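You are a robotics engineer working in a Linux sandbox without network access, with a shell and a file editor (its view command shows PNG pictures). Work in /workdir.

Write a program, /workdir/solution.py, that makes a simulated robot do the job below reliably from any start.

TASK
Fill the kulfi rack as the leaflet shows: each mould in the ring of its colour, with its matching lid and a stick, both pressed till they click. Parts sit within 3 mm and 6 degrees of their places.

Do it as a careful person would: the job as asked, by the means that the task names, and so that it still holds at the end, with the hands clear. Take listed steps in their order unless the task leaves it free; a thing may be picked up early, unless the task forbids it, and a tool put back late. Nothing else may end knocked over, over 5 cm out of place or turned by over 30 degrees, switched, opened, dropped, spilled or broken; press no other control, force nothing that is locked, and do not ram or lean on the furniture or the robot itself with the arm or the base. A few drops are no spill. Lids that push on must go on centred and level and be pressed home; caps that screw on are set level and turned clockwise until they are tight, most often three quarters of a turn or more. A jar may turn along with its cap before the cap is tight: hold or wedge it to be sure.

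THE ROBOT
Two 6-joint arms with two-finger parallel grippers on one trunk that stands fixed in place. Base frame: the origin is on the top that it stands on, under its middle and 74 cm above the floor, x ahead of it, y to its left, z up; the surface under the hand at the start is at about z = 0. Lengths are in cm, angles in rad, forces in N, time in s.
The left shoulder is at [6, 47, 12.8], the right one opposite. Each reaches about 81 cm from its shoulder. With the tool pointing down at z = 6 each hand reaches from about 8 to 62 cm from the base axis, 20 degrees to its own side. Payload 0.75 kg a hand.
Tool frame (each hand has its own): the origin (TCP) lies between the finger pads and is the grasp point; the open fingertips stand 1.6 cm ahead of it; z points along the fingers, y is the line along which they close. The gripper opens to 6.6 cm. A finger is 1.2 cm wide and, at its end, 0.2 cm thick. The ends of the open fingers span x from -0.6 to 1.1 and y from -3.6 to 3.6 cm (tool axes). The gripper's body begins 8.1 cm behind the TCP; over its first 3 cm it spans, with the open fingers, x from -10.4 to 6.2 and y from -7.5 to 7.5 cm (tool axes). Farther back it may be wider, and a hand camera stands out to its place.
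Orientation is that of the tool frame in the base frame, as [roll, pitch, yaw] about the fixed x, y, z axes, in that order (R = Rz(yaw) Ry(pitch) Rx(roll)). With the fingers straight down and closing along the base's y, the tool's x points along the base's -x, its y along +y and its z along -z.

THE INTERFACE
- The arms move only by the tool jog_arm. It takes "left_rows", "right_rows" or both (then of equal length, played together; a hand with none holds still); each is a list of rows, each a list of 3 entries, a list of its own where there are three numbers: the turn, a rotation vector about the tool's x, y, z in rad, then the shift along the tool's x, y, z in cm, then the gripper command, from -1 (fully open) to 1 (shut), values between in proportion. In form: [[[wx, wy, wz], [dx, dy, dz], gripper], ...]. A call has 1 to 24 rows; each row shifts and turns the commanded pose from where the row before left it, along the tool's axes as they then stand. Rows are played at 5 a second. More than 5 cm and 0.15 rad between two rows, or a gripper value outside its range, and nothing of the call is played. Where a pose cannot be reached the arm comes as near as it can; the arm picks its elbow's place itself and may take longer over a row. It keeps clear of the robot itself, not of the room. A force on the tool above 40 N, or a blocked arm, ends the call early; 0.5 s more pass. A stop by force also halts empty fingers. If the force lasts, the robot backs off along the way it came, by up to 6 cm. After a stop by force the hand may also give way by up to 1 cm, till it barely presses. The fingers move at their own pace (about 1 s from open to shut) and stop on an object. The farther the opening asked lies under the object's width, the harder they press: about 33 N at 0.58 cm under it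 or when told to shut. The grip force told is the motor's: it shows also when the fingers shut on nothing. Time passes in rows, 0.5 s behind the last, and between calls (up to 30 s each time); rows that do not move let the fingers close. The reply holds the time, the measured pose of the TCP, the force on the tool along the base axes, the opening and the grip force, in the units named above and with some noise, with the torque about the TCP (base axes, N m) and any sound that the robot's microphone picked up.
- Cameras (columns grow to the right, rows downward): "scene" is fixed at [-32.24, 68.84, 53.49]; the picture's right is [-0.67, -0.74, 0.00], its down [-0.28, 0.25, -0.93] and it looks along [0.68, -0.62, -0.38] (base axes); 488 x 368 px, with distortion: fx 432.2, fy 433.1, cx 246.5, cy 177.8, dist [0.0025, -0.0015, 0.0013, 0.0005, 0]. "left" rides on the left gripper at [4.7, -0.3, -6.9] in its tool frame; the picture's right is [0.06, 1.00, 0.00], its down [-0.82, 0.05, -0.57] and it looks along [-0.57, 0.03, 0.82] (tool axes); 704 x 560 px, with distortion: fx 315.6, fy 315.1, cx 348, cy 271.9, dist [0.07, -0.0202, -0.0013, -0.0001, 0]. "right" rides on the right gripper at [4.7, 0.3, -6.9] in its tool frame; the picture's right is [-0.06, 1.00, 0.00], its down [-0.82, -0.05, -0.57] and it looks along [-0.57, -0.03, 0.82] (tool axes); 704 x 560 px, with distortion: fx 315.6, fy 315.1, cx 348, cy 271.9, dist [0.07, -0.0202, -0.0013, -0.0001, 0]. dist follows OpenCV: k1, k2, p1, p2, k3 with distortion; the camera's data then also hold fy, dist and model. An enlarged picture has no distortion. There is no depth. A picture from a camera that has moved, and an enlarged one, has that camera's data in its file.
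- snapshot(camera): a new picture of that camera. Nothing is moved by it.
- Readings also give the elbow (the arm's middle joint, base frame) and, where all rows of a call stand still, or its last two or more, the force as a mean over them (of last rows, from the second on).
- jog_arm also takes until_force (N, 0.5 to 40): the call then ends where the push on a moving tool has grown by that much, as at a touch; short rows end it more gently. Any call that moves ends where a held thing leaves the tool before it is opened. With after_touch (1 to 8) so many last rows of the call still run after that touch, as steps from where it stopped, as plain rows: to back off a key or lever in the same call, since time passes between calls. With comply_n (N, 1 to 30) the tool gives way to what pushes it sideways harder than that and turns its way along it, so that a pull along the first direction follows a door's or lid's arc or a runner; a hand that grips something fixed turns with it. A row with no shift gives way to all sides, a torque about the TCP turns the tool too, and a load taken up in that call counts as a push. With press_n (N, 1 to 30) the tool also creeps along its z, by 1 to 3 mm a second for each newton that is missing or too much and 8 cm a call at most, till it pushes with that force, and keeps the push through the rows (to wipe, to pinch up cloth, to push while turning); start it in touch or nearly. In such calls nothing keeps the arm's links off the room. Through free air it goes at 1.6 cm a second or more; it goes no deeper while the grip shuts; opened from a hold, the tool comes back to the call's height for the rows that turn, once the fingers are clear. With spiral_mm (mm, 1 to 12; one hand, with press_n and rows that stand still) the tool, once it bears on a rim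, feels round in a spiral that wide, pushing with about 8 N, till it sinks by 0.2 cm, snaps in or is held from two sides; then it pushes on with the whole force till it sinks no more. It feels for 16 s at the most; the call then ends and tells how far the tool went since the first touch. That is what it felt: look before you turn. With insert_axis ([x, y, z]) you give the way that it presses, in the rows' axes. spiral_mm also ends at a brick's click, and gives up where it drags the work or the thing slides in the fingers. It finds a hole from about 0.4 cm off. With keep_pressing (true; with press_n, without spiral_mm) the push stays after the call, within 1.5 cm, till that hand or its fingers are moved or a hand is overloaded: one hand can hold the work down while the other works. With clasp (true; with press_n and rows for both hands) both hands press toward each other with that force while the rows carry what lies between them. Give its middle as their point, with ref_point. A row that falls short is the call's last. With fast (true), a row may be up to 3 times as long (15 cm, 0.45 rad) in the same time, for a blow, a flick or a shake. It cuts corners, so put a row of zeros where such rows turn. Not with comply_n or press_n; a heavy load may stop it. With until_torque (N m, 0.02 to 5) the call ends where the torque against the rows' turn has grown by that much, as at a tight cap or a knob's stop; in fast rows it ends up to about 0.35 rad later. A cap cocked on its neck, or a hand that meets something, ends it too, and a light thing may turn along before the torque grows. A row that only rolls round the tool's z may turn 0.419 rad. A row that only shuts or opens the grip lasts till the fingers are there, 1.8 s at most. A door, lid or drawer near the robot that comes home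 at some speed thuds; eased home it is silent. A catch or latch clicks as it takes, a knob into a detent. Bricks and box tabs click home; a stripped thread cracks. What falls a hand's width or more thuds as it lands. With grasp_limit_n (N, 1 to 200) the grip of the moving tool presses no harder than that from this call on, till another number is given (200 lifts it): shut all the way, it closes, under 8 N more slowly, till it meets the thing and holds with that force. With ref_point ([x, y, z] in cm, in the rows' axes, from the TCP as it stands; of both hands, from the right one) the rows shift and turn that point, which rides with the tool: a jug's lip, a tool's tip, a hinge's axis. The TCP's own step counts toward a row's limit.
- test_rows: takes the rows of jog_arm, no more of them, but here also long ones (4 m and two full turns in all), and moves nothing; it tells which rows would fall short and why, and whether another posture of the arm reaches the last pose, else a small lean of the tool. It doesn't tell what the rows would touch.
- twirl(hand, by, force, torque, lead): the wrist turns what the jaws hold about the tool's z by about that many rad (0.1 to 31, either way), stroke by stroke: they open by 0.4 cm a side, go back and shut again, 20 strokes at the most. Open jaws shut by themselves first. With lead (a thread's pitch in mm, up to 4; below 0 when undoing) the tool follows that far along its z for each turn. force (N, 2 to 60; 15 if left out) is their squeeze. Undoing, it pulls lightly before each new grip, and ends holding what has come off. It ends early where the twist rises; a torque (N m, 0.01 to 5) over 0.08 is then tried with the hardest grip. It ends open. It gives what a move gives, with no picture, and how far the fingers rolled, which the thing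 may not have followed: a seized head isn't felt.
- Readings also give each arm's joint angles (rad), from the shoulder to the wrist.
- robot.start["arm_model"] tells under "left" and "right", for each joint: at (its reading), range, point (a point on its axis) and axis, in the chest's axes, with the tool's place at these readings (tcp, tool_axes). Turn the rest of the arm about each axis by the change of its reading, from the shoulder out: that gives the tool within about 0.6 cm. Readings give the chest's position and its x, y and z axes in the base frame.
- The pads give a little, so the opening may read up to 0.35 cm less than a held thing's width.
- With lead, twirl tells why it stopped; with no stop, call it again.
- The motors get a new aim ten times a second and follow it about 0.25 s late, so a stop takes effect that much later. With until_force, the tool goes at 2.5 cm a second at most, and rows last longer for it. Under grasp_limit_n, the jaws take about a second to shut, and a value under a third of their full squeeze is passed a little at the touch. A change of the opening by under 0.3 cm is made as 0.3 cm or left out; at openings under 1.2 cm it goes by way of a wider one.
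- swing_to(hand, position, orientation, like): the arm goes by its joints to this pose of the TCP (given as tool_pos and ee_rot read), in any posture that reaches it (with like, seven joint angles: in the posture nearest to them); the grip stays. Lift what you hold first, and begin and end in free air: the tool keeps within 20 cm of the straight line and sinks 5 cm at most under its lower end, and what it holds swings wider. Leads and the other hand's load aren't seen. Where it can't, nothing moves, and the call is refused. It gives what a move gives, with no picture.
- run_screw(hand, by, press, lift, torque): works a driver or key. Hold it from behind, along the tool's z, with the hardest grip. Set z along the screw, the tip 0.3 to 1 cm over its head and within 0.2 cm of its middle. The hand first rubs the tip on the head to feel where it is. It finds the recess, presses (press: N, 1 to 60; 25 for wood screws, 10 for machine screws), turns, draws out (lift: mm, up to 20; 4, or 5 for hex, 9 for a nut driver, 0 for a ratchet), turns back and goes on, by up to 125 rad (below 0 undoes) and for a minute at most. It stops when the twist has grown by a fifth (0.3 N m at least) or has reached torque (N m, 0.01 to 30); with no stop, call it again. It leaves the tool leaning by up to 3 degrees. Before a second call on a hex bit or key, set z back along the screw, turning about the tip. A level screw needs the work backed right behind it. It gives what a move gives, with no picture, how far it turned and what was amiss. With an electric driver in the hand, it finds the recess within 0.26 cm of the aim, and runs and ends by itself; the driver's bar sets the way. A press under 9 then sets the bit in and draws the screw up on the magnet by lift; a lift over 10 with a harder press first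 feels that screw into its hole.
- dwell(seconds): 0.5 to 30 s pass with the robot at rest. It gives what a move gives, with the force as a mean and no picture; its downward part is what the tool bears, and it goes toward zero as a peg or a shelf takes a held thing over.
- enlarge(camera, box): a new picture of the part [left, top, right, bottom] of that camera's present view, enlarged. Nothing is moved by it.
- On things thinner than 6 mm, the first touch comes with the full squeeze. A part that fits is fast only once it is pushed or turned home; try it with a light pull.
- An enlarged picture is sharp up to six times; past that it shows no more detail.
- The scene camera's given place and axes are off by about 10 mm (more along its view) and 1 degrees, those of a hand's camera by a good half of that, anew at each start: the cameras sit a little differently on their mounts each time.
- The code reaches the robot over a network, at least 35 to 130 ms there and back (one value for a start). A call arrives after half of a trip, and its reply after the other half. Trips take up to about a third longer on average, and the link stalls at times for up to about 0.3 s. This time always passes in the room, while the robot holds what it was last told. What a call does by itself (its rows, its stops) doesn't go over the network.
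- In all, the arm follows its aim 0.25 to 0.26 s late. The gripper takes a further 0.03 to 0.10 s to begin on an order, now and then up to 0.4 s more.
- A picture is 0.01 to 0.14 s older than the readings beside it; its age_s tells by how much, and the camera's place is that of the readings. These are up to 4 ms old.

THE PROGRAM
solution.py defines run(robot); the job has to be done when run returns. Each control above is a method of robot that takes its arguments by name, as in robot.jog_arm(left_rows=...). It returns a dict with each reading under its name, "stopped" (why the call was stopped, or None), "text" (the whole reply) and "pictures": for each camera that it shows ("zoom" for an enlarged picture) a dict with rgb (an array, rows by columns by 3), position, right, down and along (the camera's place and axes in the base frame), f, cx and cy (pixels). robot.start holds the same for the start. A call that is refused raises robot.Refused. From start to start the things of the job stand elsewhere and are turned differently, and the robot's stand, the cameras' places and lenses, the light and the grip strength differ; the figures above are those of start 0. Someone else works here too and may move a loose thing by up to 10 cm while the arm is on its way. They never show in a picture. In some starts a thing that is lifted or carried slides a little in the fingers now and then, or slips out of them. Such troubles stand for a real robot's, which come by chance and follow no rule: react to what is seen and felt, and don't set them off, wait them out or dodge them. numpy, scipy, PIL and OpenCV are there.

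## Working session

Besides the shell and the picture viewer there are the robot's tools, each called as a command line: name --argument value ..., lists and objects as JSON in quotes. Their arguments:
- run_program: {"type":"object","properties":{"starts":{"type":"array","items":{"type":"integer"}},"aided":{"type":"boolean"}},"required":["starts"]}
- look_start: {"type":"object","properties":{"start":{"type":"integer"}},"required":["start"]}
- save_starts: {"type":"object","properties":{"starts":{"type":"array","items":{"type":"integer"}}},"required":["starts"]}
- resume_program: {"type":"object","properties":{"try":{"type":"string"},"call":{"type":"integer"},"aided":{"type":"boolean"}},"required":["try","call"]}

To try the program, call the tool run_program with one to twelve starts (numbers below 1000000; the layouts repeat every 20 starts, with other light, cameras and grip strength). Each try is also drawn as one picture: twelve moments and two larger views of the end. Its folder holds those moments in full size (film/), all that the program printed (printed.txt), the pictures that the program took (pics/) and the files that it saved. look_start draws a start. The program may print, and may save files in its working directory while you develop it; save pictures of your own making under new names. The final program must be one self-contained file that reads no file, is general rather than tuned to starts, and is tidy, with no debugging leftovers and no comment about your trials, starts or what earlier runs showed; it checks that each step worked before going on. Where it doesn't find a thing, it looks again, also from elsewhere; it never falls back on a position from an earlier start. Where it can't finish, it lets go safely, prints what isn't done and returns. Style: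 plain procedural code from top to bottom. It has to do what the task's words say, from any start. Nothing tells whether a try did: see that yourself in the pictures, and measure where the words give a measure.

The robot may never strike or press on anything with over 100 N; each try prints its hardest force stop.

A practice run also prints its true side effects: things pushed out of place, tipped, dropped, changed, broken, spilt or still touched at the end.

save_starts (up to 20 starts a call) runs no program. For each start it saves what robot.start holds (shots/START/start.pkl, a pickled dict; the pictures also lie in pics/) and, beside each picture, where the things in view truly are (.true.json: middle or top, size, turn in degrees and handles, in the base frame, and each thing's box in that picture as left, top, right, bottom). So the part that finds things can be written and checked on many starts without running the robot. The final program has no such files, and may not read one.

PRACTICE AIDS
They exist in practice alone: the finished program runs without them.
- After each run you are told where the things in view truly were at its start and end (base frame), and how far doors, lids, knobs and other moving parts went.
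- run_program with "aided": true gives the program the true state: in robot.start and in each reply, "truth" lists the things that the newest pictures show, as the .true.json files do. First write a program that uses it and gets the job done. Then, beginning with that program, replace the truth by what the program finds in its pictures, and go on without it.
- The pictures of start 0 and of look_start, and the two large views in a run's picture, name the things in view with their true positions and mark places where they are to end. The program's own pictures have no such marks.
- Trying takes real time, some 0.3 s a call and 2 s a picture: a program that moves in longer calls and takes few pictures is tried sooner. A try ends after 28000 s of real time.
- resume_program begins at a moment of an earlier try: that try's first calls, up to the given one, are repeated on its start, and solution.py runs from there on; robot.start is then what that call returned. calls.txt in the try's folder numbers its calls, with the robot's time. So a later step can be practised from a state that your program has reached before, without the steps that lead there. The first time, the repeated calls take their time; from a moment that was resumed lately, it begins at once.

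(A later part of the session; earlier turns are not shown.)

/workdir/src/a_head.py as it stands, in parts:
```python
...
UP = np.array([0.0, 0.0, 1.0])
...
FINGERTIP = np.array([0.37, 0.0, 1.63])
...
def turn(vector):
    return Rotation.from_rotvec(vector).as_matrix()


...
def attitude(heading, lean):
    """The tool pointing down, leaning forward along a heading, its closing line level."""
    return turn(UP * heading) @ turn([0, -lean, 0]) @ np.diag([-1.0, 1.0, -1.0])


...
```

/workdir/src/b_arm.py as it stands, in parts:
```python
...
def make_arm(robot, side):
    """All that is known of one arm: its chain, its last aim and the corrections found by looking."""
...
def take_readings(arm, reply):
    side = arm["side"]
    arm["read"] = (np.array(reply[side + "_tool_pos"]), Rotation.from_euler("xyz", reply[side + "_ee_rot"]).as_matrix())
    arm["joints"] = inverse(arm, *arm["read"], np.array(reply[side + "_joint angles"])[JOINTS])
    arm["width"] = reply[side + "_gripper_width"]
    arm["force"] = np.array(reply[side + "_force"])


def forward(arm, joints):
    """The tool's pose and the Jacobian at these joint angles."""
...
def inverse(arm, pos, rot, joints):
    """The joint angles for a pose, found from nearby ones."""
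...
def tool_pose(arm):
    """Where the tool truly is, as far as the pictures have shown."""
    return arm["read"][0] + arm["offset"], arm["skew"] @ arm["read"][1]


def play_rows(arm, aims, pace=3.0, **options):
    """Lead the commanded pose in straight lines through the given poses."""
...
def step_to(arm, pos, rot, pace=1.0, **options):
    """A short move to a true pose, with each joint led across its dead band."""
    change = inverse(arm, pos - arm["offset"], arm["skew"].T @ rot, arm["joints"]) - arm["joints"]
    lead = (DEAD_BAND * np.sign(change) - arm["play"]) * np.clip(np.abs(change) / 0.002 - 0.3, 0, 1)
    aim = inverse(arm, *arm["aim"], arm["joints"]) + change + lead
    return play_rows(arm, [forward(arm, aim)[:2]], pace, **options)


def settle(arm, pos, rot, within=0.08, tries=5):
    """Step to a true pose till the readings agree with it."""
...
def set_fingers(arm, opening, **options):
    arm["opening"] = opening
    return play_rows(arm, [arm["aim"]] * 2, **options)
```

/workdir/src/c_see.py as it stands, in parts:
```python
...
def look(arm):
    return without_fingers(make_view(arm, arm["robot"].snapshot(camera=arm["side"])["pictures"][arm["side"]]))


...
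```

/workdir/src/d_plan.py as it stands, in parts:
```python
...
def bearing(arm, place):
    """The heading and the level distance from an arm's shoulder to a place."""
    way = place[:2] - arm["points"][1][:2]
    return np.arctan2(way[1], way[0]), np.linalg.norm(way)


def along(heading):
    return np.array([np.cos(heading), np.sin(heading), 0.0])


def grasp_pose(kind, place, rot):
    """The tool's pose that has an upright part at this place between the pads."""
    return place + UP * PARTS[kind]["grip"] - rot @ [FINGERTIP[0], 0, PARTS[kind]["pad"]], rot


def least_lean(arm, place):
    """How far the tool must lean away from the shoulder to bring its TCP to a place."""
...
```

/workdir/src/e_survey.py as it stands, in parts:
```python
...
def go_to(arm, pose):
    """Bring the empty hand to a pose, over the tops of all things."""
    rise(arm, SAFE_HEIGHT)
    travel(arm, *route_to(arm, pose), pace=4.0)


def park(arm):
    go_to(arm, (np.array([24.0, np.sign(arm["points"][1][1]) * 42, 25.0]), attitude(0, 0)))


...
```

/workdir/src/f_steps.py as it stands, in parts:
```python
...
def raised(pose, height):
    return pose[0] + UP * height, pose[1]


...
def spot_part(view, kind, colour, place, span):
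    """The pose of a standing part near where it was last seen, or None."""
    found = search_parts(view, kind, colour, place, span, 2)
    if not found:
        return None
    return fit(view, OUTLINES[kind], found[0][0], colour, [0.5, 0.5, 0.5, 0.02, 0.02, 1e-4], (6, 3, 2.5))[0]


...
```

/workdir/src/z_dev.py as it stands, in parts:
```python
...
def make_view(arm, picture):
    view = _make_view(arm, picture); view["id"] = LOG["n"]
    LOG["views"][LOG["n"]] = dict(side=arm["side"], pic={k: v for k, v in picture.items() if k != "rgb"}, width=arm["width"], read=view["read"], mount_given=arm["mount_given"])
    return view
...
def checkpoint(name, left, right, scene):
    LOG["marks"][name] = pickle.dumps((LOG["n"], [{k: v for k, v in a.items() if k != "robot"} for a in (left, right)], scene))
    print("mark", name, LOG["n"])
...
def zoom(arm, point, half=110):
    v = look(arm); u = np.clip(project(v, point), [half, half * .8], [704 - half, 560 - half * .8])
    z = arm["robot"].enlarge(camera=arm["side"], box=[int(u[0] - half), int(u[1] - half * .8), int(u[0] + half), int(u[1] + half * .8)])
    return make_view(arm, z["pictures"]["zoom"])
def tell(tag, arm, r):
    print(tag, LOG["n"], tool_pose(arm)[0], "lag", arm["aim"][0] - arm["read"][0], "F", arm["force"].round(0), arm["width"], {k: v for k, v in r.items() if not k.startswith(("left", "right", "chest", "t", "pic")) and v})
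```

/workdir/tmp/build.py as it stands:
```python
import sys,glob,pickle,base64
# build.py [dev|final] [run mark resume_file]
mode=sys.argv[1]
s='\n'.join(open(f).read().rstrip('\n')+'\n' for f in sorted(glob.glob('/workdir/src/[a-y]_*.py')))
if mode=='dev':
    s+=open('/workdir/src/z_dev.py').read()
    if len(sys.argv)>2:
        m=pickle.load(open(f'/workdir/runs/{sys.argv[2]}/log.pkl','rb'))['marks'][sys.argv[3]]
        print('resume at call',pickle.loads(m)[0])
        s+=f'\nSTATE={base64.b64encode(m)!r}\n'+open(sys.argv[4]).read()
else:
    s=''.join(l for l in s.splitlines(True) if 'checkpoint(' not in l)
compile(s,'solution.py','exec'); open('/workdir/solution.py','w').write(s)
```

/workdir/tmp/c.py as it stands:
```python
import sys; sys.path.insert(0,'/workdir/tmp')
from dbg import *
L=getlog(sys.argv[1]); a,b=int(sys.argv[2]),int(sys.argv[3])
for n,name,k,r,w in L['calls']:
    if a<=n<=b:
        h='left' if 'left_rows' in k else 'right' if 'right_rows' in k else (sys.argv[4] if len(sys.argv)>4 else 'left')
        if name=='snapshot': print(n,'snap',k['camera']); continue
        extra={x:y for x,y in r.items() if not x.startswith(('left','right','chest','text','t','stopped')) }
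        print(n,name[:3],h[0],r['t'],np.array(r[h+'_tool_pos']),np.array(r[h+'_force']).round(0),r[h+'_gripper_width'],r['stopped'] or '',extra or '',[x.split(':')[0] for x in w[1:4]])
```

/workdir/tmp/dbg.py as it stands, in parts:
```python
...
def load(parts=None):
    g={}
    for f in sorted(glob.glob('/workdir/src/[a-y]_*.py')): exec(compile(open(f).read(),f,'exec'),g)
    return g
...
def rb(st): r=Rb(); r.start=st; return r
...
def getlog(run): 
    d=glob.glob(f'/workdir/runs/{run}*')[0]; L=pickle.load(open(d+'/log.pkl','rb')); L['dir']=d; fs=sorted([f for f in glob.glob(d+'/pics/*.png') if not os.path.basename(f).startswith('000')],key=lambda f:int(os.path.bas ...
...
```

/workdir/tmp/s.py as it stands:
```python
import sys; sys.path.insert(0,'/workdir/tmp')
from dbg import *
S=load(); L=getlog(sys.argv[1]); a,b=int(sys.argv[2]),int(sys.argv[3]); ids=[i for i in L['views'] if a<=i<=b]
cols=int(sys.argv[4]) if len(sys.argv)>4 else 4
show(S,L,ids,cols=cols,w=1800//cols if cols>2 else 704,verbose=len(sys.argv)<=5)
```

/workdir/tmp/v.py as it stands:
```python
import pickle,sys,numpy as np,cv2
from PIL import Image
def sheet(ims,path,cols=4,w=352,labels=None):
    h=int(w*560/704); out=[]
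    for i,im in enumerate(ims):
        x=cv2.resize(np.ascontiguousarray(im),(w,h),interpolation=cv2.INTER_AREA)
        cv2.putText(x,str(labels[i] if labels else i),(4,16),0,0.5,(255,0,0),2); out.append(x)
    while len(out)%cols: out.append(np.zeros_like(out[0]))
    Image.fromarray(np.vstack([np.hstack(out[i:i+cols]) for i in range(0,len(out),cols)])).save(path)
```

View /workdir/tmp/a.png

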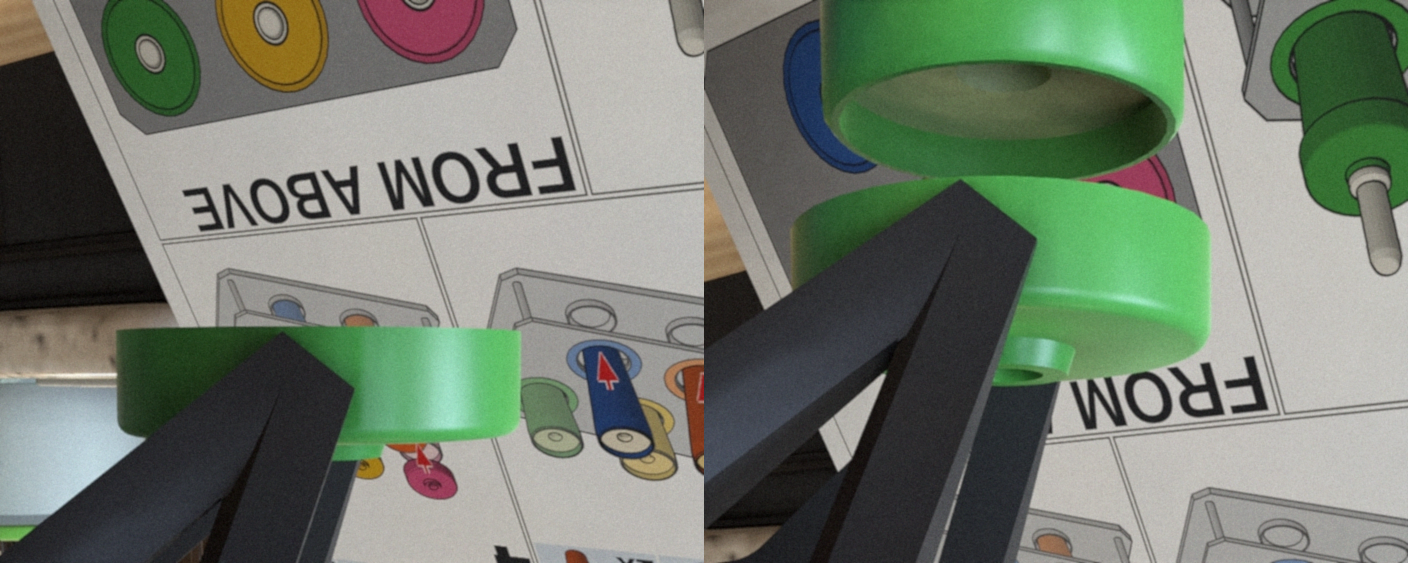

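```bash
cd /workdir; cat > tmp/t6.py <<'E'
import sys; sys.path.insert(0,'tmp')
from dbg import *
S=load(); globals().update(S)
st,log=pickle.load(open(f'runs/007_start8/log.pkl','rb'))
np.set_printoptions(precision=1)
for h in ('left','right'):
    arm=make_arm(rb(st),h)
    for l in log:
        if l.get('h')!=h or l['tag']!='press': continue
        take_readings(arm,l['r']); lag=inverse(arm,l['p'],l['R'],arm['joints'])-arm['joints']; J=forward(arm,arm['joints'])[2]
        F=np.array(l['r'].get(h+'_mean force',l['r'][h+'_force'])); T=np.array(l['r'][h+'_torque'])*100
        print(h[0],l['p'][2],arm['read'][0],'lag',lag*1000,'F',F,'T',T,'tau',(-J.T@np.r_[F,T]).round(0))
E
python3 tmp/t6.py
```

```text
l 6.0 [22.  11.9  5.8] lag [ 0.1 -9.5  6.7 -2.7 -6.1  6.8] F [ 0.2 -1.5  3.2] T [12. 11.  3.] tau [-13. 120. 120. -13.  14.  -3.]
l 3.0 [22.  11.9  2.7] lag [  0.2 -12.9   9.4  -2.8  -5.3   7.2] F [ 0.5 -1.5  3.5] T [14.  7.  3.] tau [ -4. 135. 128.  -5.  15.  -3.]
l 2.0 [21.9 12.   1.7] lag [ -0.3 -10.6   4.9  -2.9  -3.2   6.8] F [ 0.1 -1.2  2.8] T [16. 10.  1.] tau [-14. 103.  90.  -9.   3.  -1.]
l 1.5 [22.  12.   1.6] lag [  0.1  -2.7   9.8  -2.9 -15.8   7.2] F [-1.2  0.6 15.3] T [26.  8. -3.] tau [-38. 550. 297. -11. -50.   3.]
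l 1.0 [22.  12.   1.6] lag [  0.7   9.5  10.6  -5.  -24.8   9.1] F [-2.9  4.6 22.8] T [36. 12.  2.] tau [ -27.  780.  300.  -11. -148.   -2.]
l 0.5 [21.9 12.   1.6] lag [  0.2  22.6  10.6  -4.5 -32.8   8.3] F [-3.9  9.5 34.5] T [37. 23.  5.] tau [  19. 1169.  389.   -3. -249.   -5.]
l 0.0 [21.5 11.7  1.6] lag [-11.7  33.9  14.5 -10.4 -44.7  10. ] F [-0.8 -2.5  1.7] T [13.  7.  2.] tau [-65.  73. 101. -30.  24.  -2.]
r 6.0 [21.9 15.8  5.5] lag [ -0.5  -7.7   2.1  -0.3 -10.5  -2. ] F [0.6 1.6 3.1] T [-21.  10.  -4.] tau [ 17. 188. 145.  -3.  41.  -6.]
r 3.0 [21.9 15.8  2.5] lag [-0.1 -6.8 -0.3 -3.6 -7.1  2.8] F [0.4 1.4 2.9] T [-18.   9.  -6.] tau [  9. 182. 136.  -6.  39.  -7.]
r 2.0 [22.  15.8  1.5] lag [ 0.8 -6.7  1.4 -5.1 -8.8  4.9] F [0.6 1.6 2.9] T [-20.  12.  -2.] tau [ 17. 182. 139.  -4.  40.  -6.]
r 1.5 [22.  15.8  1.1] lag [ 0.7 -3.8 -2.1 -3.3 -4.3  2.5] F [ 0.  -1.4  4.8] T [-22.  11.  -3.] tau [ 26. 273. 127.  -3.  16.  -5.]
r 1.0 [22.  15.9  1.1] lag [ 0.9  2.5  1.2 -2.7 -6.7  2.9] F [-0.9 -5.1  8.9] T [-28.  12.  -3.] tau [ 27. 485. 172.  -2.   4.  -5.]
r 0.5 [22.1 16.1  1.1] lag [ 0.6  8.5  4.   0.7 -8.6 -0.4] F [ -2.2 -11.2  13.9] T [-27.  14.  -6.] tau [ 45. 739. 192.  -3. -26.  -9.]
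r 0.0 [22.1 16.2  1.1] lag [ 0.3 15.2  4.7  4.4 -6.2 -3.9] F [ -2.1 -11.5  16.6] T [-26.  13.  -2.] tau [ 55. 920. 299.   2.  12.  -5.]
r -0.5 [22.2 16.3  1.1] lag [ 1.1 21.1  7.  -0.3 -7.3  2.7] F [ -3.2 -15.9  19.6] T [-33.   9.  -4.] tau [  59. 1055.  281.    6.  -22.   -3.]
r -1.0 [22.2 16.4  1.1] lag [ 0.8 28.7  7.2  4.3 -6.1 -3.3] F [ -3.2 -14.5  21.3] T [-30.  16.  -4.] tau [  39. 1189.  395.   -3.   28.   -8.]
r 0.0 [22.2 16.4  1.1] lag [ 0.8 11.   4.7  5.7 14.1 -4.9] F [-0.8 -1.3  8.8] T [ 28. -11.   1.] tau [-29. 590. 342.   3. 126.   3.]
r 1.0 [22.1 16.3  1.1] lag [ 0.3 -4.5  5.8  5.7 12.5 -5.3] F [1.  5.2 4.8] T [ 34. -18.   4.] tau [-26. 412. 381.   9. 180.   9.]
r 2.0 [22.  16.   1.1] lag [ -0.6 -15.   -1.2   9.1  10.9 -10.8] F [ 2.6 11.3  0.9] T [ 23. -17.   3.] tau [-22. 220. 396.  11. 216.   9.]
r 3.0 [21.9 15.6  1.1] lag [ -0.1 -24.7  -8.4   3.9   4.9  -4.2] F [ 2.5 10.8 -2.2] T [26. -9. -1.] tau [-13.  14. 261.   1. 174.   0.]
```

```bash
cd /workdir; cat > tmp/t7.py <<'E'
import sys; sys.path.insert(0,'tmp')
from dbg import *
S=load(); globals().update(S); L=getlog('010')
n,(left,right),scene=pickle.loads(L['marks']['lid0']); arm=right; pos,rot=arm['aim']
np.set_printoptions(precision=1)
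for n,name,k,r,w in L['calls']:
    if n>284 and name=='jog_arm':
        pos=pos-UP*.35; take_readings(arm,r); lag=inverse(arm,pos,rot,arm['joints'])-arm['joints']; J=forward(arm,arm['joints'])[2]
        print(n,lag*1000,arm['force'],np.array(r['right_torque'])*100,(-J.T@np.r_[arm['force'],np.array(r['right_torque'])*100]).round(0))
E
python3 tmp/t7.py
cat > tmp/r3.py <<'E'
STIFFNESS = np.array([60, 265, 227, 12, 25, 10]) * 100.0
def resume(left, right, scene):
    colour = "green"; target = scene["mould"][colour]
    for k in range(8):
        pos, rot = right["aim"]
        r = play_rows(right, [(pos - UP * 0.35, rot)])
    tell("down", right, r)
    step_to(right, *raised(tool_pose(right), 0.05)); tell("ease", right, r)
    r = set_fingers(right, 6.2); tell("open", right, r)
    step_to(right, *raised(tool_pose(right), 2.5))
    zoom(left, target, 90); look(right)
    checkpoint("lid1", left, right, scene)
    park(right)
    h = bearing(left, target)[0]; lean = least_lean(left, target + UP * 7); rot = attitude(h, lean); print("lean", lean)
    left["opening"] = 2.8
    go_to(left, (target + UP * 8 - along(h) * 3, rot))
    place = target - UP * 0.6
    for height in (3, 0.6):
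        seen = spot_part(look(left), "lid", colour, place, 1.5); print("seen", seen and seen[0])
        place = seen[0] if seen else place
        settle(left, place + UP * (1.35 + height) - rot @ FINGERTIP, rot)
    look(left)
    for k in range(6):
        pos, rot = left["aim"]; z = left["read"][0][2]
        r = play_rows(left, [(pos - UP * 0.25, rot)]); tell("touch", left, r)
        if k > 1 and z - left["read"][0][2] < 0.08: break
    lag = inverse(left, *left["aim"], left["joints"]) - left["joints"]
    for push in range(4, 33, 4):
        J = forward(left, left["joints"])[2]
        r = play_rows(left, [forward(left, left["joints"] + lag - J[2] * push / STIFFNESS)[:2]]); tell(f"push {push}", left, r)
        if r["stopped"]: break
    look(left)
    play_rows(left, [forward(left, left["joints"] + lag)[:2]])
    step_to(left, *raised(tool_pose(left), 3))
    seen = spot_part(look(left), "lid", colour, place, 1.5); print("seen", seen and seen[0])
    park(left)
    checkpoint("lid2", left, right, scene)
E
python3 tmp/build.py dev 010_start1 lid0 tmp/r3.py
```

```text
285 [  5.5  -3.9  10.8  -5.4 -16.6   7.7] [2.1 1.7 3.2] [-21.   7.   2.] [ 42. 193. 160.  14.  60.   5.]
286 [  6.5  -3.9  21.7  -9.1 -22.5  10.1] [2.6 2.5 2.9] [-22.   8.   1.] [ 37. 171. 162.  13.  70.   4.]
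287 [  5.7  -2.6  19.5  -5.5 -19.5   5.7] [1.2 1.7 2.9] [-22.   6.  -1.] [ -4. 174. 139.   5.  48.   4.]
290 [  5.5  -0.5  21.   -5.7 -19.    5.1] [1.6 0.6 2.9] [-23.   9.   1.] [ 61. 172. 125.  18.  36.   4.]
291 [  5.6  -1.   21.2  -5.8 -18.7   5.2] [1.2 1.2 2.2] [-23.   6.   2.] [ 14. 127. 102.  11.  32.   7.]
292 [  4.7  -2.6  28.1  -4.7 -23.    3.7] [-1.4 -3.4  3.4] [-25.  14.  -3.] [ 66. 201.  54.  15. -38.  -1.]
295 [  5.1  -6.4  29.4  -6.2 -23.5   5.8] [2.2 2.2 2.9] [-16.  10.   1.] [ 28. 181. 161.   5.  66.   1.]
296 [  5.1  -3.7  30.6  -7.  -18.5   7.6] [2.9 1.8 7.1] [-25.  14.   0.] [ 84. 457. 334.  15. 113.   2.]
297 [  4.6  -0.7  33.5  -5.3 -17.5   7.7] [ 2.3  2.8 10.6] [-28.  10.   3.] [  7. 696. 492.   3. 164.   7.]
300 [  3.9   2.6  36.   -5.5 -18.2   5.9] [ 3.3  4.1 11.7] [-26.   9.   4.] [  8. 775. 573.   2. 206.   8.]
301 [  3.2   6.2  37.   -6.2 -15.6   3.9] [ 2.5  4.6 12.3] [-18.  11.   4.] [-56. 822. 603. -17. 218.   4.]
302 [  3.2  13.   32.4  -7.3 -10.7   3.7] [ 3.9  5.3 13.1] [-22.  20.   4.] [ -8. 870. 657. -14. 242.   0.]
resume at call 284
```

resume_program --try "010_start1" --call 284

```text
start 1: the program ran to its end; ended at 310 s after 46 calls; force stops 0; side effects: none; picture: runs/011_start1/film.png
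truly, at the start (base frame, cm): kulfi rack middle [38.3, 6.9, 2.8], turned -17.0 degrees; pink kulfi mould middle [25.3, 30.7, 5.3], turned -91.0 degrees; yellow kulfi mould middle [38.6, 40.9, 5.3], turned -91.0 degrees; green kulfi mould middle [42.3, 30.3, 5.3], turned -91.0 degrees; orange kulfi mould middle [33.8, 30.5, 5.3], turned -91.0 degrees; blue kulfi mould middle [29.6, 41.1, 5.3], turned -91.0 degrees; pink mould lid middle [38.8, -16.2, 1.2], turned -94.0 degrees; kulfi stick middle [24.3, -22.2, 4.9], turned -94.0 degrees; yellow mould lid middle [25.9, -9.0, 1.2], turned -94.0 degrees; kulfi stick middle [29.1, -22.5, 4.9], turned -94.0 degrees; green mould lid middle [29.8, -15.6, 1.2], turned -94.0 degrees; kulfi stick middle [33.9, -22.8, 4.9], turned -94.0 degrees; orange mould lid middle [43.5, -10.0, 1.2], turned -94.0 degrees; kulfi stick middle [38.6, -23.1, 4.9], turned -94.0 degrees; blue mould lid middle [34.7, -9.5, 1.2], turned -94.0 degrees; kulfi stick middle [43.4, -23.4, 4.9], turned -94.0 degrees
truly, at the end (base frame, cm): kulfi rack middle [38.3, 6.9, 2.8], turned -17.0 degrees; pink kulfi mould middle [32.0, 12.2, 5.8], turned -102.0 degrees; yellow kulfi mould middle [39.3, 10.0, 5.8], turned -127.0 degrees; green kulfi mould middle [46.6, 7.8, 5.8], turned -109.0 degrees; orange kulfi mould middle [33.7, 4.9, 5.8], turned -116.0 degrees; blue kulfi mould middle [41.1, 2.7, 5.8], turned -127.0 degrees; pink mould lid middle [38.8, -16.2, 1.2], turned -94.0 degrees; kulfi stick middle [24.3, -22.2, 4.9], turned -94.0 degrees; yellow mould lid middle [25.9, -9.0, 1.2], turned -94.0 degrees; kulfi stick middle [29.1, -22.5, 4.9], turned -94.0 degrees; green mould lid middle [46.6, 7.8, 10.6], turned 41.0 degrees; kulfi stick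 middle [33.9, -22.8, 4.9], turned -94.0 degrees; orange mould lid middle [43.5, -10.0, 1.2], turned -94.0 degrees; kulfi stick middle [38.6, -23.1, 4.9], turned -94.0 degrees; blue mould lid middle [34.7, -9.5, 1.2], turned -94.0 degrees; kulfi stick middle [43.4, -23.4, 4.9], turned -94.0 degrees
down 292 [46.87  7.26 11.63] lag [-0.34 -0.1  -0.84] F [4. 4. 8.] 5.06 {}
ease 293 [46.89  7.27 11.63] lag [-0.34 -0.07 -0.63] F [-3. -4.  5.] 5.06 {}
open 294 [46.89  7.28 11.55] lag [-0.34 -0.08 -0.55] F [1. 0. 3.] 6.16 {}
mark lid1 298
lean 0.17453292519943295
seen [46.42  7.53  9.7 ]
seen [46.45  7.65  9.71]
touch 313 [46.59  7.46 13.31] lag [-0.03 -0.12  1.19] F [  9. -10.   1.] 2.81 {}
touch 314 [46.61  7.41 13.07] lag [-0.05 -0.07  1.18] F [ 12. -10.   2.] 2.81 {}
touch 315 [46.57  7.35 12.95] lag [-0.01 -0.01  1.05] F [ 12. -11.   3.] 2.81 {}
touch 316 [46.56  7.33 12.94] lag [-0.    0.01  0.81] F [ 12. -10.   3.] 2.81 {}
push 4 317 [46.53  7.32 12.93] lag [-0.15  0.17  0.11] F [ 7. -7.  4.] 2.81 {}
push 8 318 [46.31  7.51 12.93] lag [-0.15  0.14 -0.61] F [ 9. -8. 10.] 2.81 {}
push 12 319 [46.22  7.68 12.92] lag [-0.47  0.34 -1.29] F [11. -9. 12.] 2.81 {}
push 16 320 [45.94  7.98 12.86] lag [-0.48  0.38 -1.91] F [ 10. -10.  16.] 2.81 {}
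push 20 321 [45.67  8.26 12.81] lag [-0.69  0.59 -2.56] F [  9. -10.  19.] 2.81 {}
push 24 322 [45.49  8.51 12.73] lag [-0.97  0.82 -3.14] F [ 13. -12.  22.] 2.84 {}
push 28 323 [45.46  8.56 12.74] lag [-1.31  1.19 -3.82] F [ 14. -13.  24.] 2.84 {}
push 32 324 [45.31  8.78 12.66] lag [-1.4   1.25 -4.35] F [ 15. -15.  31.] 2.81 {}
seen [46.56  7.62  9.7 ]
mark lid2 330
cpu 0 calls 330
```

```bash
cd /workdir; python3 - <<'E'
import pickle,re
for run in ('009','010','011'):
    L=pickle.load(open(f'runs/{run}_start1/log.pkl','rb'))
    keys=set()
    for n,name,k,r,w in L['calls']:
        keys|=set(r)
        lines=[l for l in r['text'].splitlines() if not re.match(r'(left|right|chest|t:)',l)]
        if name!='snapshot' and lines: print(run,n,name,lines)
    print(keys)
E
python3 tmp/s.py 011 285 340 | grep -v search; python3 tmp/c.py 011 305 330
```

```text
009 127 enlarge ['3.23 times; it has an f, cx and cy of its own']
{'chest position', 'right_joint angles', 'left_force', 'right_finger_force', 'chest axes', 'stopped', 'right_torque', 'left_mean force', 'left_tool_pos', 'left_gripper_width', "left joints allow a turn about the tool's z of", 't', 'right_elbow', 'text', 'right_tool_pos', 'left_torque', 'right_force', 'right_mean force', 'right_gripper_width', 'taken', 'right_ee_rot', 'left_ee_rot', '3.23 times; it has an f, cx and cy of its own', 'left_joint angles', 'left_elbow', 'left_finger_force'}
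010 267 enlarge ['3.93 times; it has an f, cx and cy of its own']
010 275 enlarge ['3.94 times; it has an f, cx and cy of its own']
010 283 enlarge ['3.94 times; it has an f, cx and cy of its own']
010 289 enlarge ['3.94 times; it has an f, cx and cy of its own']
010 294 enlarge ['3.94 times; it has an f, cx and cy of its own']
010 299 enlarge ['3.94 times; it has an f, cx and cy of its own']
010 304 enlarge ['3.94 times; it has an f, cx and cy of its own']
{'chest position', 'right_joint angles', 'left_force', 'right_finger_force', '3.94 times; it has an f, cx and cy of its own', "right joints allow a turn about the tool's z of", 'chest axes', 'stopped', 'right_torque', 'left_mean force', 'left_tool_pos', 'left_gripper_width', '3.93 times; it has an f, cx and cy of its own', "left joints allow a turn about the tool's z of", 't', 'right_elbow', 'text', 'right_tool_pos', 'left_torque', 'right_force', 'right_mean force', 'right_gripper_width', 'taken', 'right_ee_rot', 'left_ee_rot', 'left_joint angles', 'left_elbow', 'left_finger_force'}
011 297 enlarge ['3.94 times; it has an f, cx and cy of its own']
{'chest position', 'right_joint angles', 'left_force', 'right_finger_force', '3.94 times; it has an f, cx and cy of its own', "right joints allow a turn about the tool's z of", 'chest axes', 'stopped', 'right_torque', 'left_mean force', 'left_tool_pos', 'left_gripper_width', "left joints allow a turn about the tool's z of", 't', 'right_elbow', 'text', 'right_tool_pos', 'left_torque', 'right_force', 'right_mean force', 'right_gripper_width', 'taken', 'right_ee_rot', 'left_ee_rot', 'left_joint angles', 'left_elbow', 'left_finger_force'}
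303 spot_part lid_c green [46.42  7.53  9.7 ] [0.2  0.14] 0.75
309 spot_part lid_c green [46.45  7.65  9.71] [0.13 0.  ] 0.92
328 spot_part lid_c green [46.56  7.62  9.7 ] [ 0.18 -0.02] 0.69
305 jog l 290.9 [46.52  7.54 15.81] [0. 0. 0.] 2.81   ['step_to', 'settle', 'resume']
306 jog l 291.6 [46.52  7.36 15.58] [ 7. -6.  3.] 2.81   ['step_to', 'settle', 'resume']
307 jog l 292.5 [46.47  7.37 15.58] [ 0.  0. -2.] 2.81   ['step_to', 'settle', 'resume']
308 jog l 293.2 [46.5   7.41 15.56] [ 8. -8.  2.] 2.81   ['step_to', 'settle', 'resume']
309 snap left
310 jog l 294.5 [46.64  7.87 12.93] [ 11. -11.   2.] 2.81   ['step_to', 'settle', 'resume']
311 jog l 295.2 [46.53  7.56 13.22] [ 1. -0. -4.] 2.81   ['step_to', 'settle', 'resume']
312 snap left
313 jog l 296.1 [46.59  7.46 13.28] [  9. -10.   1.] 2.81   ['resume', 'run', '<module>']
314 jog l 296.9 [46.61  7.41 13.04] [ 12. -10.   2.] 2.81   ['resume', 'run', '<module>']
315 jog l 297.6 [46.57  7.35 12.92] [ 12. -11.   3.] 2.81   ['resume', 'run', '<module>']
316 jog l 298.4 [46.56  7.33 12.91] [ 12. -10.   3.] 2.81   ['resume', 'run', '<module>']
317 jog l 299.1 [46.53  7.32 12.9 ] [ 7. -7.  4.] 2.81   ['resume', 'run', '<module>']
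318 jog l 299.9 [46.31  7.51 12.9 ] [ 9. -8. 10.] 2.81   ['resume', 'run', '<module>']
319 jog l 300.6 [46.22  7.68 12.89] [11. -9. 12.] 2.81   ['resume', 'run', '<module>']
320 jog l 301.4 [45.94  7.98 12.83] [ 10. -10.  16.] 2.81   ['resume', 'run', '<module>']
321 jog l 302.1 [45.67  8.26 12.78] [  9. -10.  19.] 2.81   ['resume', 'run', '<module>']
322 jog l 302.9 [45.49  8.51 12.7 ] [ 13. -12.  22.] 2.84   ['resume', 'run', '<module>']
323 jog l 303.6 [45.46  8.56 12.71] [ 14. -13.  24.] 2.84   ['resume', 'run', '<module>']
324 jog l 304.4 [45.31  8.78 12.63] [ 15. -15.  31.] 2.81   ['resume', 'run', '<module>']
325 snap left
326 jog l 305.4 [45.3   8.71 12.82] [-1.  1.  1.] 2.81   ['resume', 'run', '<module>']
327 jog l 306.6 [44.96  8.81 14.79] [ 1. -1. -4.] 2.81   ['step_to', 'resume', 'run']
328 snap left
329 jog l 307.6 [44.64  9.05 19.81] [-7.  7. -4.] 2.81   ['travel', 'rise', 'go_to']
330 jog l 310.2 [24.04 42.01 24.66] [ 3. -2.  3.] 2.81   ['travel', 'go_to', 'park']
```

View /workdir/tmp/a.png

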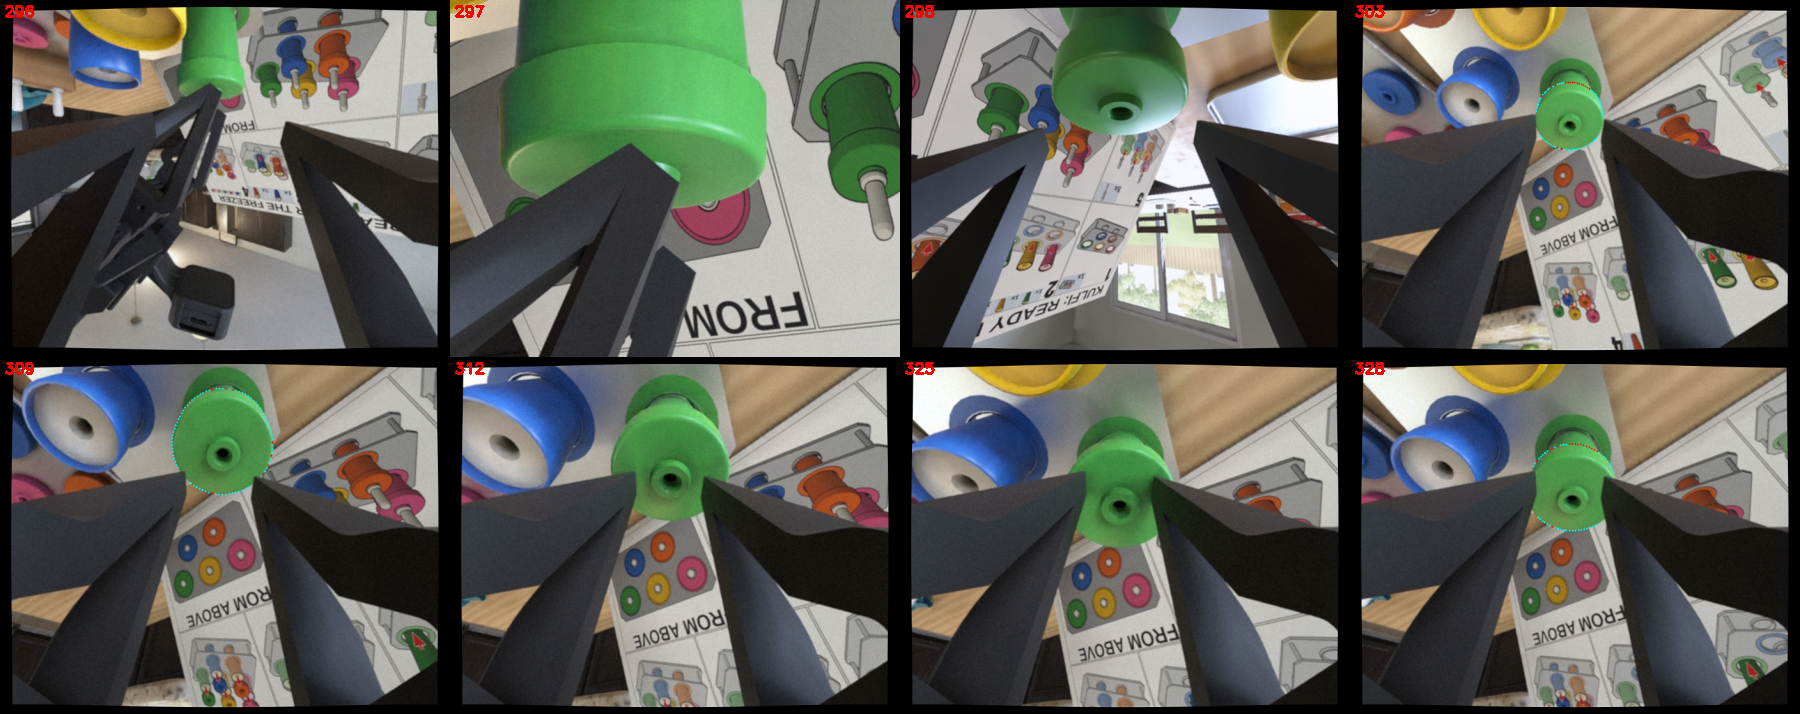

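```bash
cd /workdir; cat > tmp/t7.py <<'E'
import sys; sys.path.insert(0,'tmp')
from dbg import *
S=load(); globals().update(S); L=getlog(sys.argv[1])
L0=getlog(sys.argv[2]); n,(left,right),scene=pickle.loads(L0['marks'][sys.argv[3]]); A=dict(left=left,right=right)
np.set_printoptions(precision=1)
for n,name,k,r,w in L['calls']:
    if name=='jog_arm':
        h='left' if 'left_rows' in k else 'right'; arm=A[h]; pos,rot=arm['aim']
        for sp,sh,g in k[h+'_rows']: pos=pos+rot@sh; rot=rot@turn(sp)
        arm['aim']=(pos,rot); take_readings(arm,r); lag=inverse(arm,pos,rot,arm['joints'])-arm['joints']; J=forward(arm,arm['joints'])[2]
        if n>=int(sys.argv[4]): print(n,h[0],'q',(arm['joints'][[1,2,4]]*1000).round(0),'lag',lag[[1,2,4]]*1000,'F',arm['force'],'T',np.array(r[h+'_torque'])*100,'tau',(-J.T@np.r_[arm['force'],np.array(r[h+'_torque'])*100]).round(0)[[1,2,4]],r[h+'_joint angles'][1::2])
E
python3 tmp/t7.py 011 010 lid0 304
```

```text
304 l q [ 662.  826. 1477.] lag [ 19.7 -31.   14.8] F [-8.8  8.8 -3.4] T [-15. -13.   1.] tau [-137. -308. -237.] [0.66, 0.827, 1.477]
305 l q [ 664.  817. 1484.] lag [-2.6 -5.6 -2.1] F [0.5 0.4 0.2] T [12.  3. -3.] tau [ 1. -3. -8.] [0.661, 0.82, 1.482]
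306 l q [ 662.  829. 1467.] lag [-7.1 -1.3 -0.9] F [ 7.  -6.2  3.4] T [10. 16. -2.] tau [149. 257. 177.] [0.661, 0.829, 1.466]
307 l q [ 662.  829. 1469.] lag [-11.4   2.9   0.9] F [ 0.3  0.1 -1.8] T [-17. -11.  -4.] tau [-83. -38.  16.] [0.661, 0.829, 1.47]
308 l q [ 662.  830. 1469.] lag [-15.3   5.8   0.4] F [ 8.3 -8.1  2.5] T [ 0. 12. -3.] tau [101. 276. 228.] [0.661, 0.829, 1.47]
310 l q [ 653.  932. 1382.] lag [-18.9   1.   -2.2] F [ 11.2 -10.9   1.7] T [15. 17.  0.] tau [ 72. 348. 291.] [0.653, 0.932, 1.384]
311 l q [ 651.  928. 1380.] lag [-20.  -10.8   0.5] F [ 0.8 -0.1 -4. ] T [  3. -12.  -4.] tau [-220. -115.    4.] [0.649, 0.93, 1.379]
313 l q [ 649.  929. 1373.] lag [-18.9  -3.3  -1. ] F [ 9.  -9.7  0.6] T [24.  9.  1.] tau [  5. 259. 238.] [0.649, 0.929, 1.374]
314 l q [ 650.  936. 1363.] lag [-19.7  -1.9   0.4] F [ 11.5 -10.5   1.7] T [19. 13.  1.] tau [ 70. 347. 289.] [0.649, 0.937, 1.363]
315 l q [ 649.  942. 1356.] lag [-18.6   0.3  -0.9] F [ 12.3 -11.1   3. ] T [19. 13. -1.] tau [146. 413. 313.] [0.648, 0.942, 1.356]
316 l q [ 648.  944. 1354.] lag [-18.    7.   -7.3] F [ 11.5 -10.5   3.3] T [23. 13.  0.] tau [160. 401. 292.] [0.648, 0.946, 1.353]
317 l q [ 644.  952. 1345.] lag [-4.9  4.2  7.3] F [ 7.2 -7.1  3.7] T [-16.  -8.  -2.] tau [226. 348. 230.] [0.644, 0.953, 1.346]
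318 l q [ 633.  972. 1340.] lag [10.3 -0.2 10.7] F [ 9.4 -8.5  9.7] T [22. 13.  0.] tau [522. 565. 261.] [0.632, 0.972, 1.34]
319 l q [ 626.  983. 1337.] lag [14.1 13.5 14.2] F [10.9 -8.7 12.1] T [-1.  6. -2.] tau [676. 694. 315.] [0.627, 0.983, 1.339]
320 l q [ 613. 1008. 1332.] lag [29.4  6.2 22.9] F [ 9.9 -9.6 15.5] T [23.  4.  3.] tau [846. 795. 310.] [0.613, 1.009, 1.332]
321 l q [ 601. 1030. 1328.] lag [36.3 14.7 26.8] F [ 8.9 -9.5 19. ] T [17.  5. -2.] tau [1039.  901.  309.] [0.6, 1.028, 1.328]
322 l q [ 594. 1042. 1330.] lag [38.5 30.  25.9] F [ 12.8 -12.   22.4] T [15.  5. -1.] tau [1223. 1114.  409.] [0.593, 1.044, 1.33]
323 l q [ 590. 1050. 1324.] lag [44.6 40.9 36.9] F [ 14.2 -13.1  24. ] T [-19. -29.  -2.] tau [1358. 1256.  498.] [0.59, 1.051, 1.325]
324 l q [ 587. 1056. 1331.] lag [51.2 48.2 31.2] F [ 15.4 -15.2  30.6] T [-11.  -9.  -3.] tau [1696. 1505.  542.] [0.586, 1.056, 1.332]
326 l q [ 585. 1054. 1331.] lag [-15.8   9.1  -7.6] F [-1.2  0.6  1.1] T [10. 14.  0.] tau [ 43.  -8. -38.] [0.585, 1.052, 1.332]
327 l q [ 586.  985. 1419.] lag [-19.  -17.6  12.3] F [ 0.9 -1.  -4.3] T [-10. -19.   1.] tau [-217.  -95.   34.] [0.585, 0.986, 1.419]
329 l q [ 584.  820. 1583.] lag [ 27.9 -54.1  29.3] F [-6.6  6.8 -4.2] T [-13. -16.   1.] tau [-141. -257. -179.] [0.583, 0.82, 1.583]
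330 l q [-583. 2038. 1663.] lag [ 10.7 -17.2  22.2] F [ 2.6 -2.2  2.8] T [ -7. -20.   4.] tau [ 37. 157.  84.] [-0.583, 2.037, 1.663]
```

```bash
cd /workdir; cat >> src/z_dev.py <<'E'
def truth(arm, word):
    r = arm["robot"].snapshot(camera=arm["side"]); make_view(arm, r["pictures"][arm["side"]])
    t = r.get("truth"); t = t["things"] if isinstance(t, dict) else t
    print("  truth", [{k: v for k, v in x.items() if k not in ("box", "size", "yaw")} for x in t or [] if word in x["name"]])
E
cat > tmp/r4.py <<'E'
def resume(left, right, scene):
    colour = "green"; target = scene["mould"][colour]
    h = bearing(left, target)[0]; lean = least_lean(left, target + UP * 7); rot = attitude(h, lean)
    left["opening"] = 6.4
    go_to(left, (target + UP * 8 - along(h) * 3, rot))
    place = target - UP * 0.8
    def pull():
        nonlocal place
        set_fingers(left, 6.4)
        for height in (3, 0.0):
            seen = spot_part(look(left), "lid", colour, place, 1.5)
            place = seen[0] if seen else place
            settle(left, *raised(grasp_pose("lid", place, rot), height))
        truth(left, "green")
        set_fingers(left, 0)
        r = step_to(left, *raised(tool_pose(left), 0.7)); tell("pull", left, r)
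        truth(left, "green")
        r = step_to(left, *raised(tool_pose(left), -0.6)); tell("back", left, r)
    pull()
    for n in (10, 20, 30):
        r = play_rows(left, [left["aim"]] * 10, press_n=n); tell(f"press {n}", left, r); print([l for l in r["text"].splitlines() if not l.startswith(("left", "right", "chest"))])
        left["aim"] = left["read"]
        truth(left, "green")
    r = step_to(left, *raised(tool_pose(left), 0.7)); tell("pull", left, r)
    truth(left, "green")
E
python3 tmp/build.py dev 011_start1 lid2 tmp/r4.py
```

```text
resume at call 330
```

resume_program --try "011_start1" --call 330 --aided true

```text
start 1: the program ran to its end; ended at 335 s after 26 calls; force stops 0; side effects: kulfi rack is still touched; kulfi lid green is still touched; picture: runs/012_start1/film.png
truly, at the start (base frame, cm): kulfi rack middle [38.3, 6.9, 2.8], turned -17.0 degrees; pink kulfi mould middle [25.3, 30.7, 5.3], turned -91.0 degrees; yellow kulfi mould middle [38.6, 40.9, 5.3], turned -91.0 degrees; green kulfi mould middle [42.3, 30.3, 5.3], turned -91.0 degrees; orange kulfi mould middle [33.8, 30.5, 5.3], turned -91.0 degrees; blue kulfi mould middle [29.6, 41.1, 5.3], turned -91.0 degrees; pink mould lid middle [38.8, -16.2, 1.2], turned -94.0 degrees; kulfi stick middle [24.3, -22.2, 4.9], turned -94.0 degrees; yellow mould lid middle [25.9, -9.0, 1.2], turned -94.0 degrees; kulfi stick middle [29.1, -22.5, 4.9], turned -94.0 degrees; green mould lid middle [29.8, -15.6, 1.2], turned -94.0 degrees; kulfi stick middle [33.9, -22.8, 4.9], turned -94.0 degrees; orange mould lid middle [43.5, -10.0, 1.2], turned -94.0 degrees; kulfi stick middle [38.6, -23.1, 4.9], turned -94.0 degrees; blue mould lid middle [34.7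, -9.5, 1.2], turned -94.0 degrees; kulfi stick middle [43.4, -23.4, 4.9], turned -94.0 degrees
truly, at the end (base frame, cm): kulfi rack middle [38.3, 6.9, 2.8], turned -17.0 degrees; pink kulfi mould middle [32.0, 12.2, 5.8], turned -102.0 degrees; yellow kulfi mould middle [39.3, 10.0, 5.8], turned -128.0 degrees; green kulfi mould middle [46.7, 7.8, 5.8], turned -112.0 degrees; orange kulfi mould middle [33.7, 4.9, 5.8], turned -116.0 degrees; blue kulfi mould middle [41.1, 2.7, 5.8], turned -127.0 degrees; pink mould lid middle [38.8, -16.2, 1.2], turned -94.0 degrees; kulfi stick middle [24.3, -22.2, 4.9], turned -94.0 degrees; yellow mould lid middle [25.9, -9.0, 1.2], turned -94.0 degrees; kulfi stick middle [29.1, -22.5, 4.9], turned -94.0 degrees; green mould lid middle [46.9, 7.6, 10.6], turned 31.0 degrees; kulfi stick middle [33.9, -22.8, 4.9], turned -94.0 degrees; orange mould lid middle [43.5, -10.0, 1.2], turned -94.0 degrees; kulfi stick middle [38.6, -23.1, 4.9], turned -94.0 degrees; blue mould lid middle [34.7, -9.5, 1.2], turned -94.0 degrees; kulfi stick middle [43.4, -23.4, 4.9], turned -94.0 degrees
  truth [{'name': 'green kulfi mould', 'centre': [46.6, 7.8, 5.8], 'tilt': 0, 'foot_top_z': [0.9, 10.6]}, {'name': 'green mould lid', 'centre': [46.6, 7.8, 10.6], 'tilt': 0, 'foot_top_z': [9.8, 11.4]}]
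pull 346 [46.64  7.53 12.55] lag [ 0.15 -0.01  0.37] F [-6.  6. -4.] 5.11 {}
  truth [{'name': 'green kulfi mould', 'centre': [46.6, 7.8, 5.8], 'tilt': 0, 'foot_top_z': [0.9, 10.6]}, {'name': 'green mould lid', 'centre': [46.6, 7.8, 11.4], 'tilt': 0, 'foot_top_z': [10.6, 12.3]}]
back 348 [46.61  7.56 11.8 ] lag [0.08 0.06 0.07] F [ 5. -5.  2.] 5.11 {}
press 10 349 [46.74  7.43 11.74] lag [-0.05  0.19  0.13] F [ 4. -3. 13.] 5.11 {}
['t: 328.6']
  truth [{'name': 'green kulfi mould', 'centre': [46.6, 7.7, 5.8], 'tilt': 1, 'foot_top_z': [0.9, 10.6]}, {'name': 'green mould lid', 'centre': [46.7, 7.6, 10.6], 'tilt': 0, 'foot_top_z': [9.8, 11.5]}]
press 20 351 [47.15  7.1  11.32] lag [-0.41  0.33  0.42] F [-6.  7. 20.] 5.0 {'heard': 'snap'}
['t: 331.2', 'heard: snap']
  truth [{'name': 'green kulfi mould', 'centre': [46.6, 7.7, 5.8], 'tilt': 4, 'foot_top_z': [0.8, 10.8]}, {'name': 'green mould lid', 'centre': [46.9, 7.5, 10.6], 'tilt': 4, 'foot_top_z': [9.6, 11.6]}]
press 30 353 [48.04  6.41  7.45] lag [-0.89  0.69  3.87] F [-10.   9.  27.] 4.09 {}
['t: 333.9']
  truth [{'name': 'green kulfi mould', 'centre': [46.7, 7.8, 5.8], 'tilt': 4, 'foot_top_z': [0.8, 10.8]}, {'name': 'green mould lid', 'centre': [46.9, 7.6, 10.6], 'tilt': 4, 'foot_top_z': [9.6, 11.6]}]
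pull 355 [48.05  6.41  7.45] lag [-0.01  0.    0.7 ] F [-18.  16.  19.] 4.09 {}
  truth [{'name': 'green kulfi mould', 'centre': [46.7, 7.8, 5.8], 'tilt': 4, 'foot_top_z': [0.8, 10.8]}, {'name': 'green mould lid', 'centre': [46.9, 7.6, 10.6], 'tilt': 4, 'foot_top_z': [9.6, 11.6]}]
cpu 0 calls 356
```

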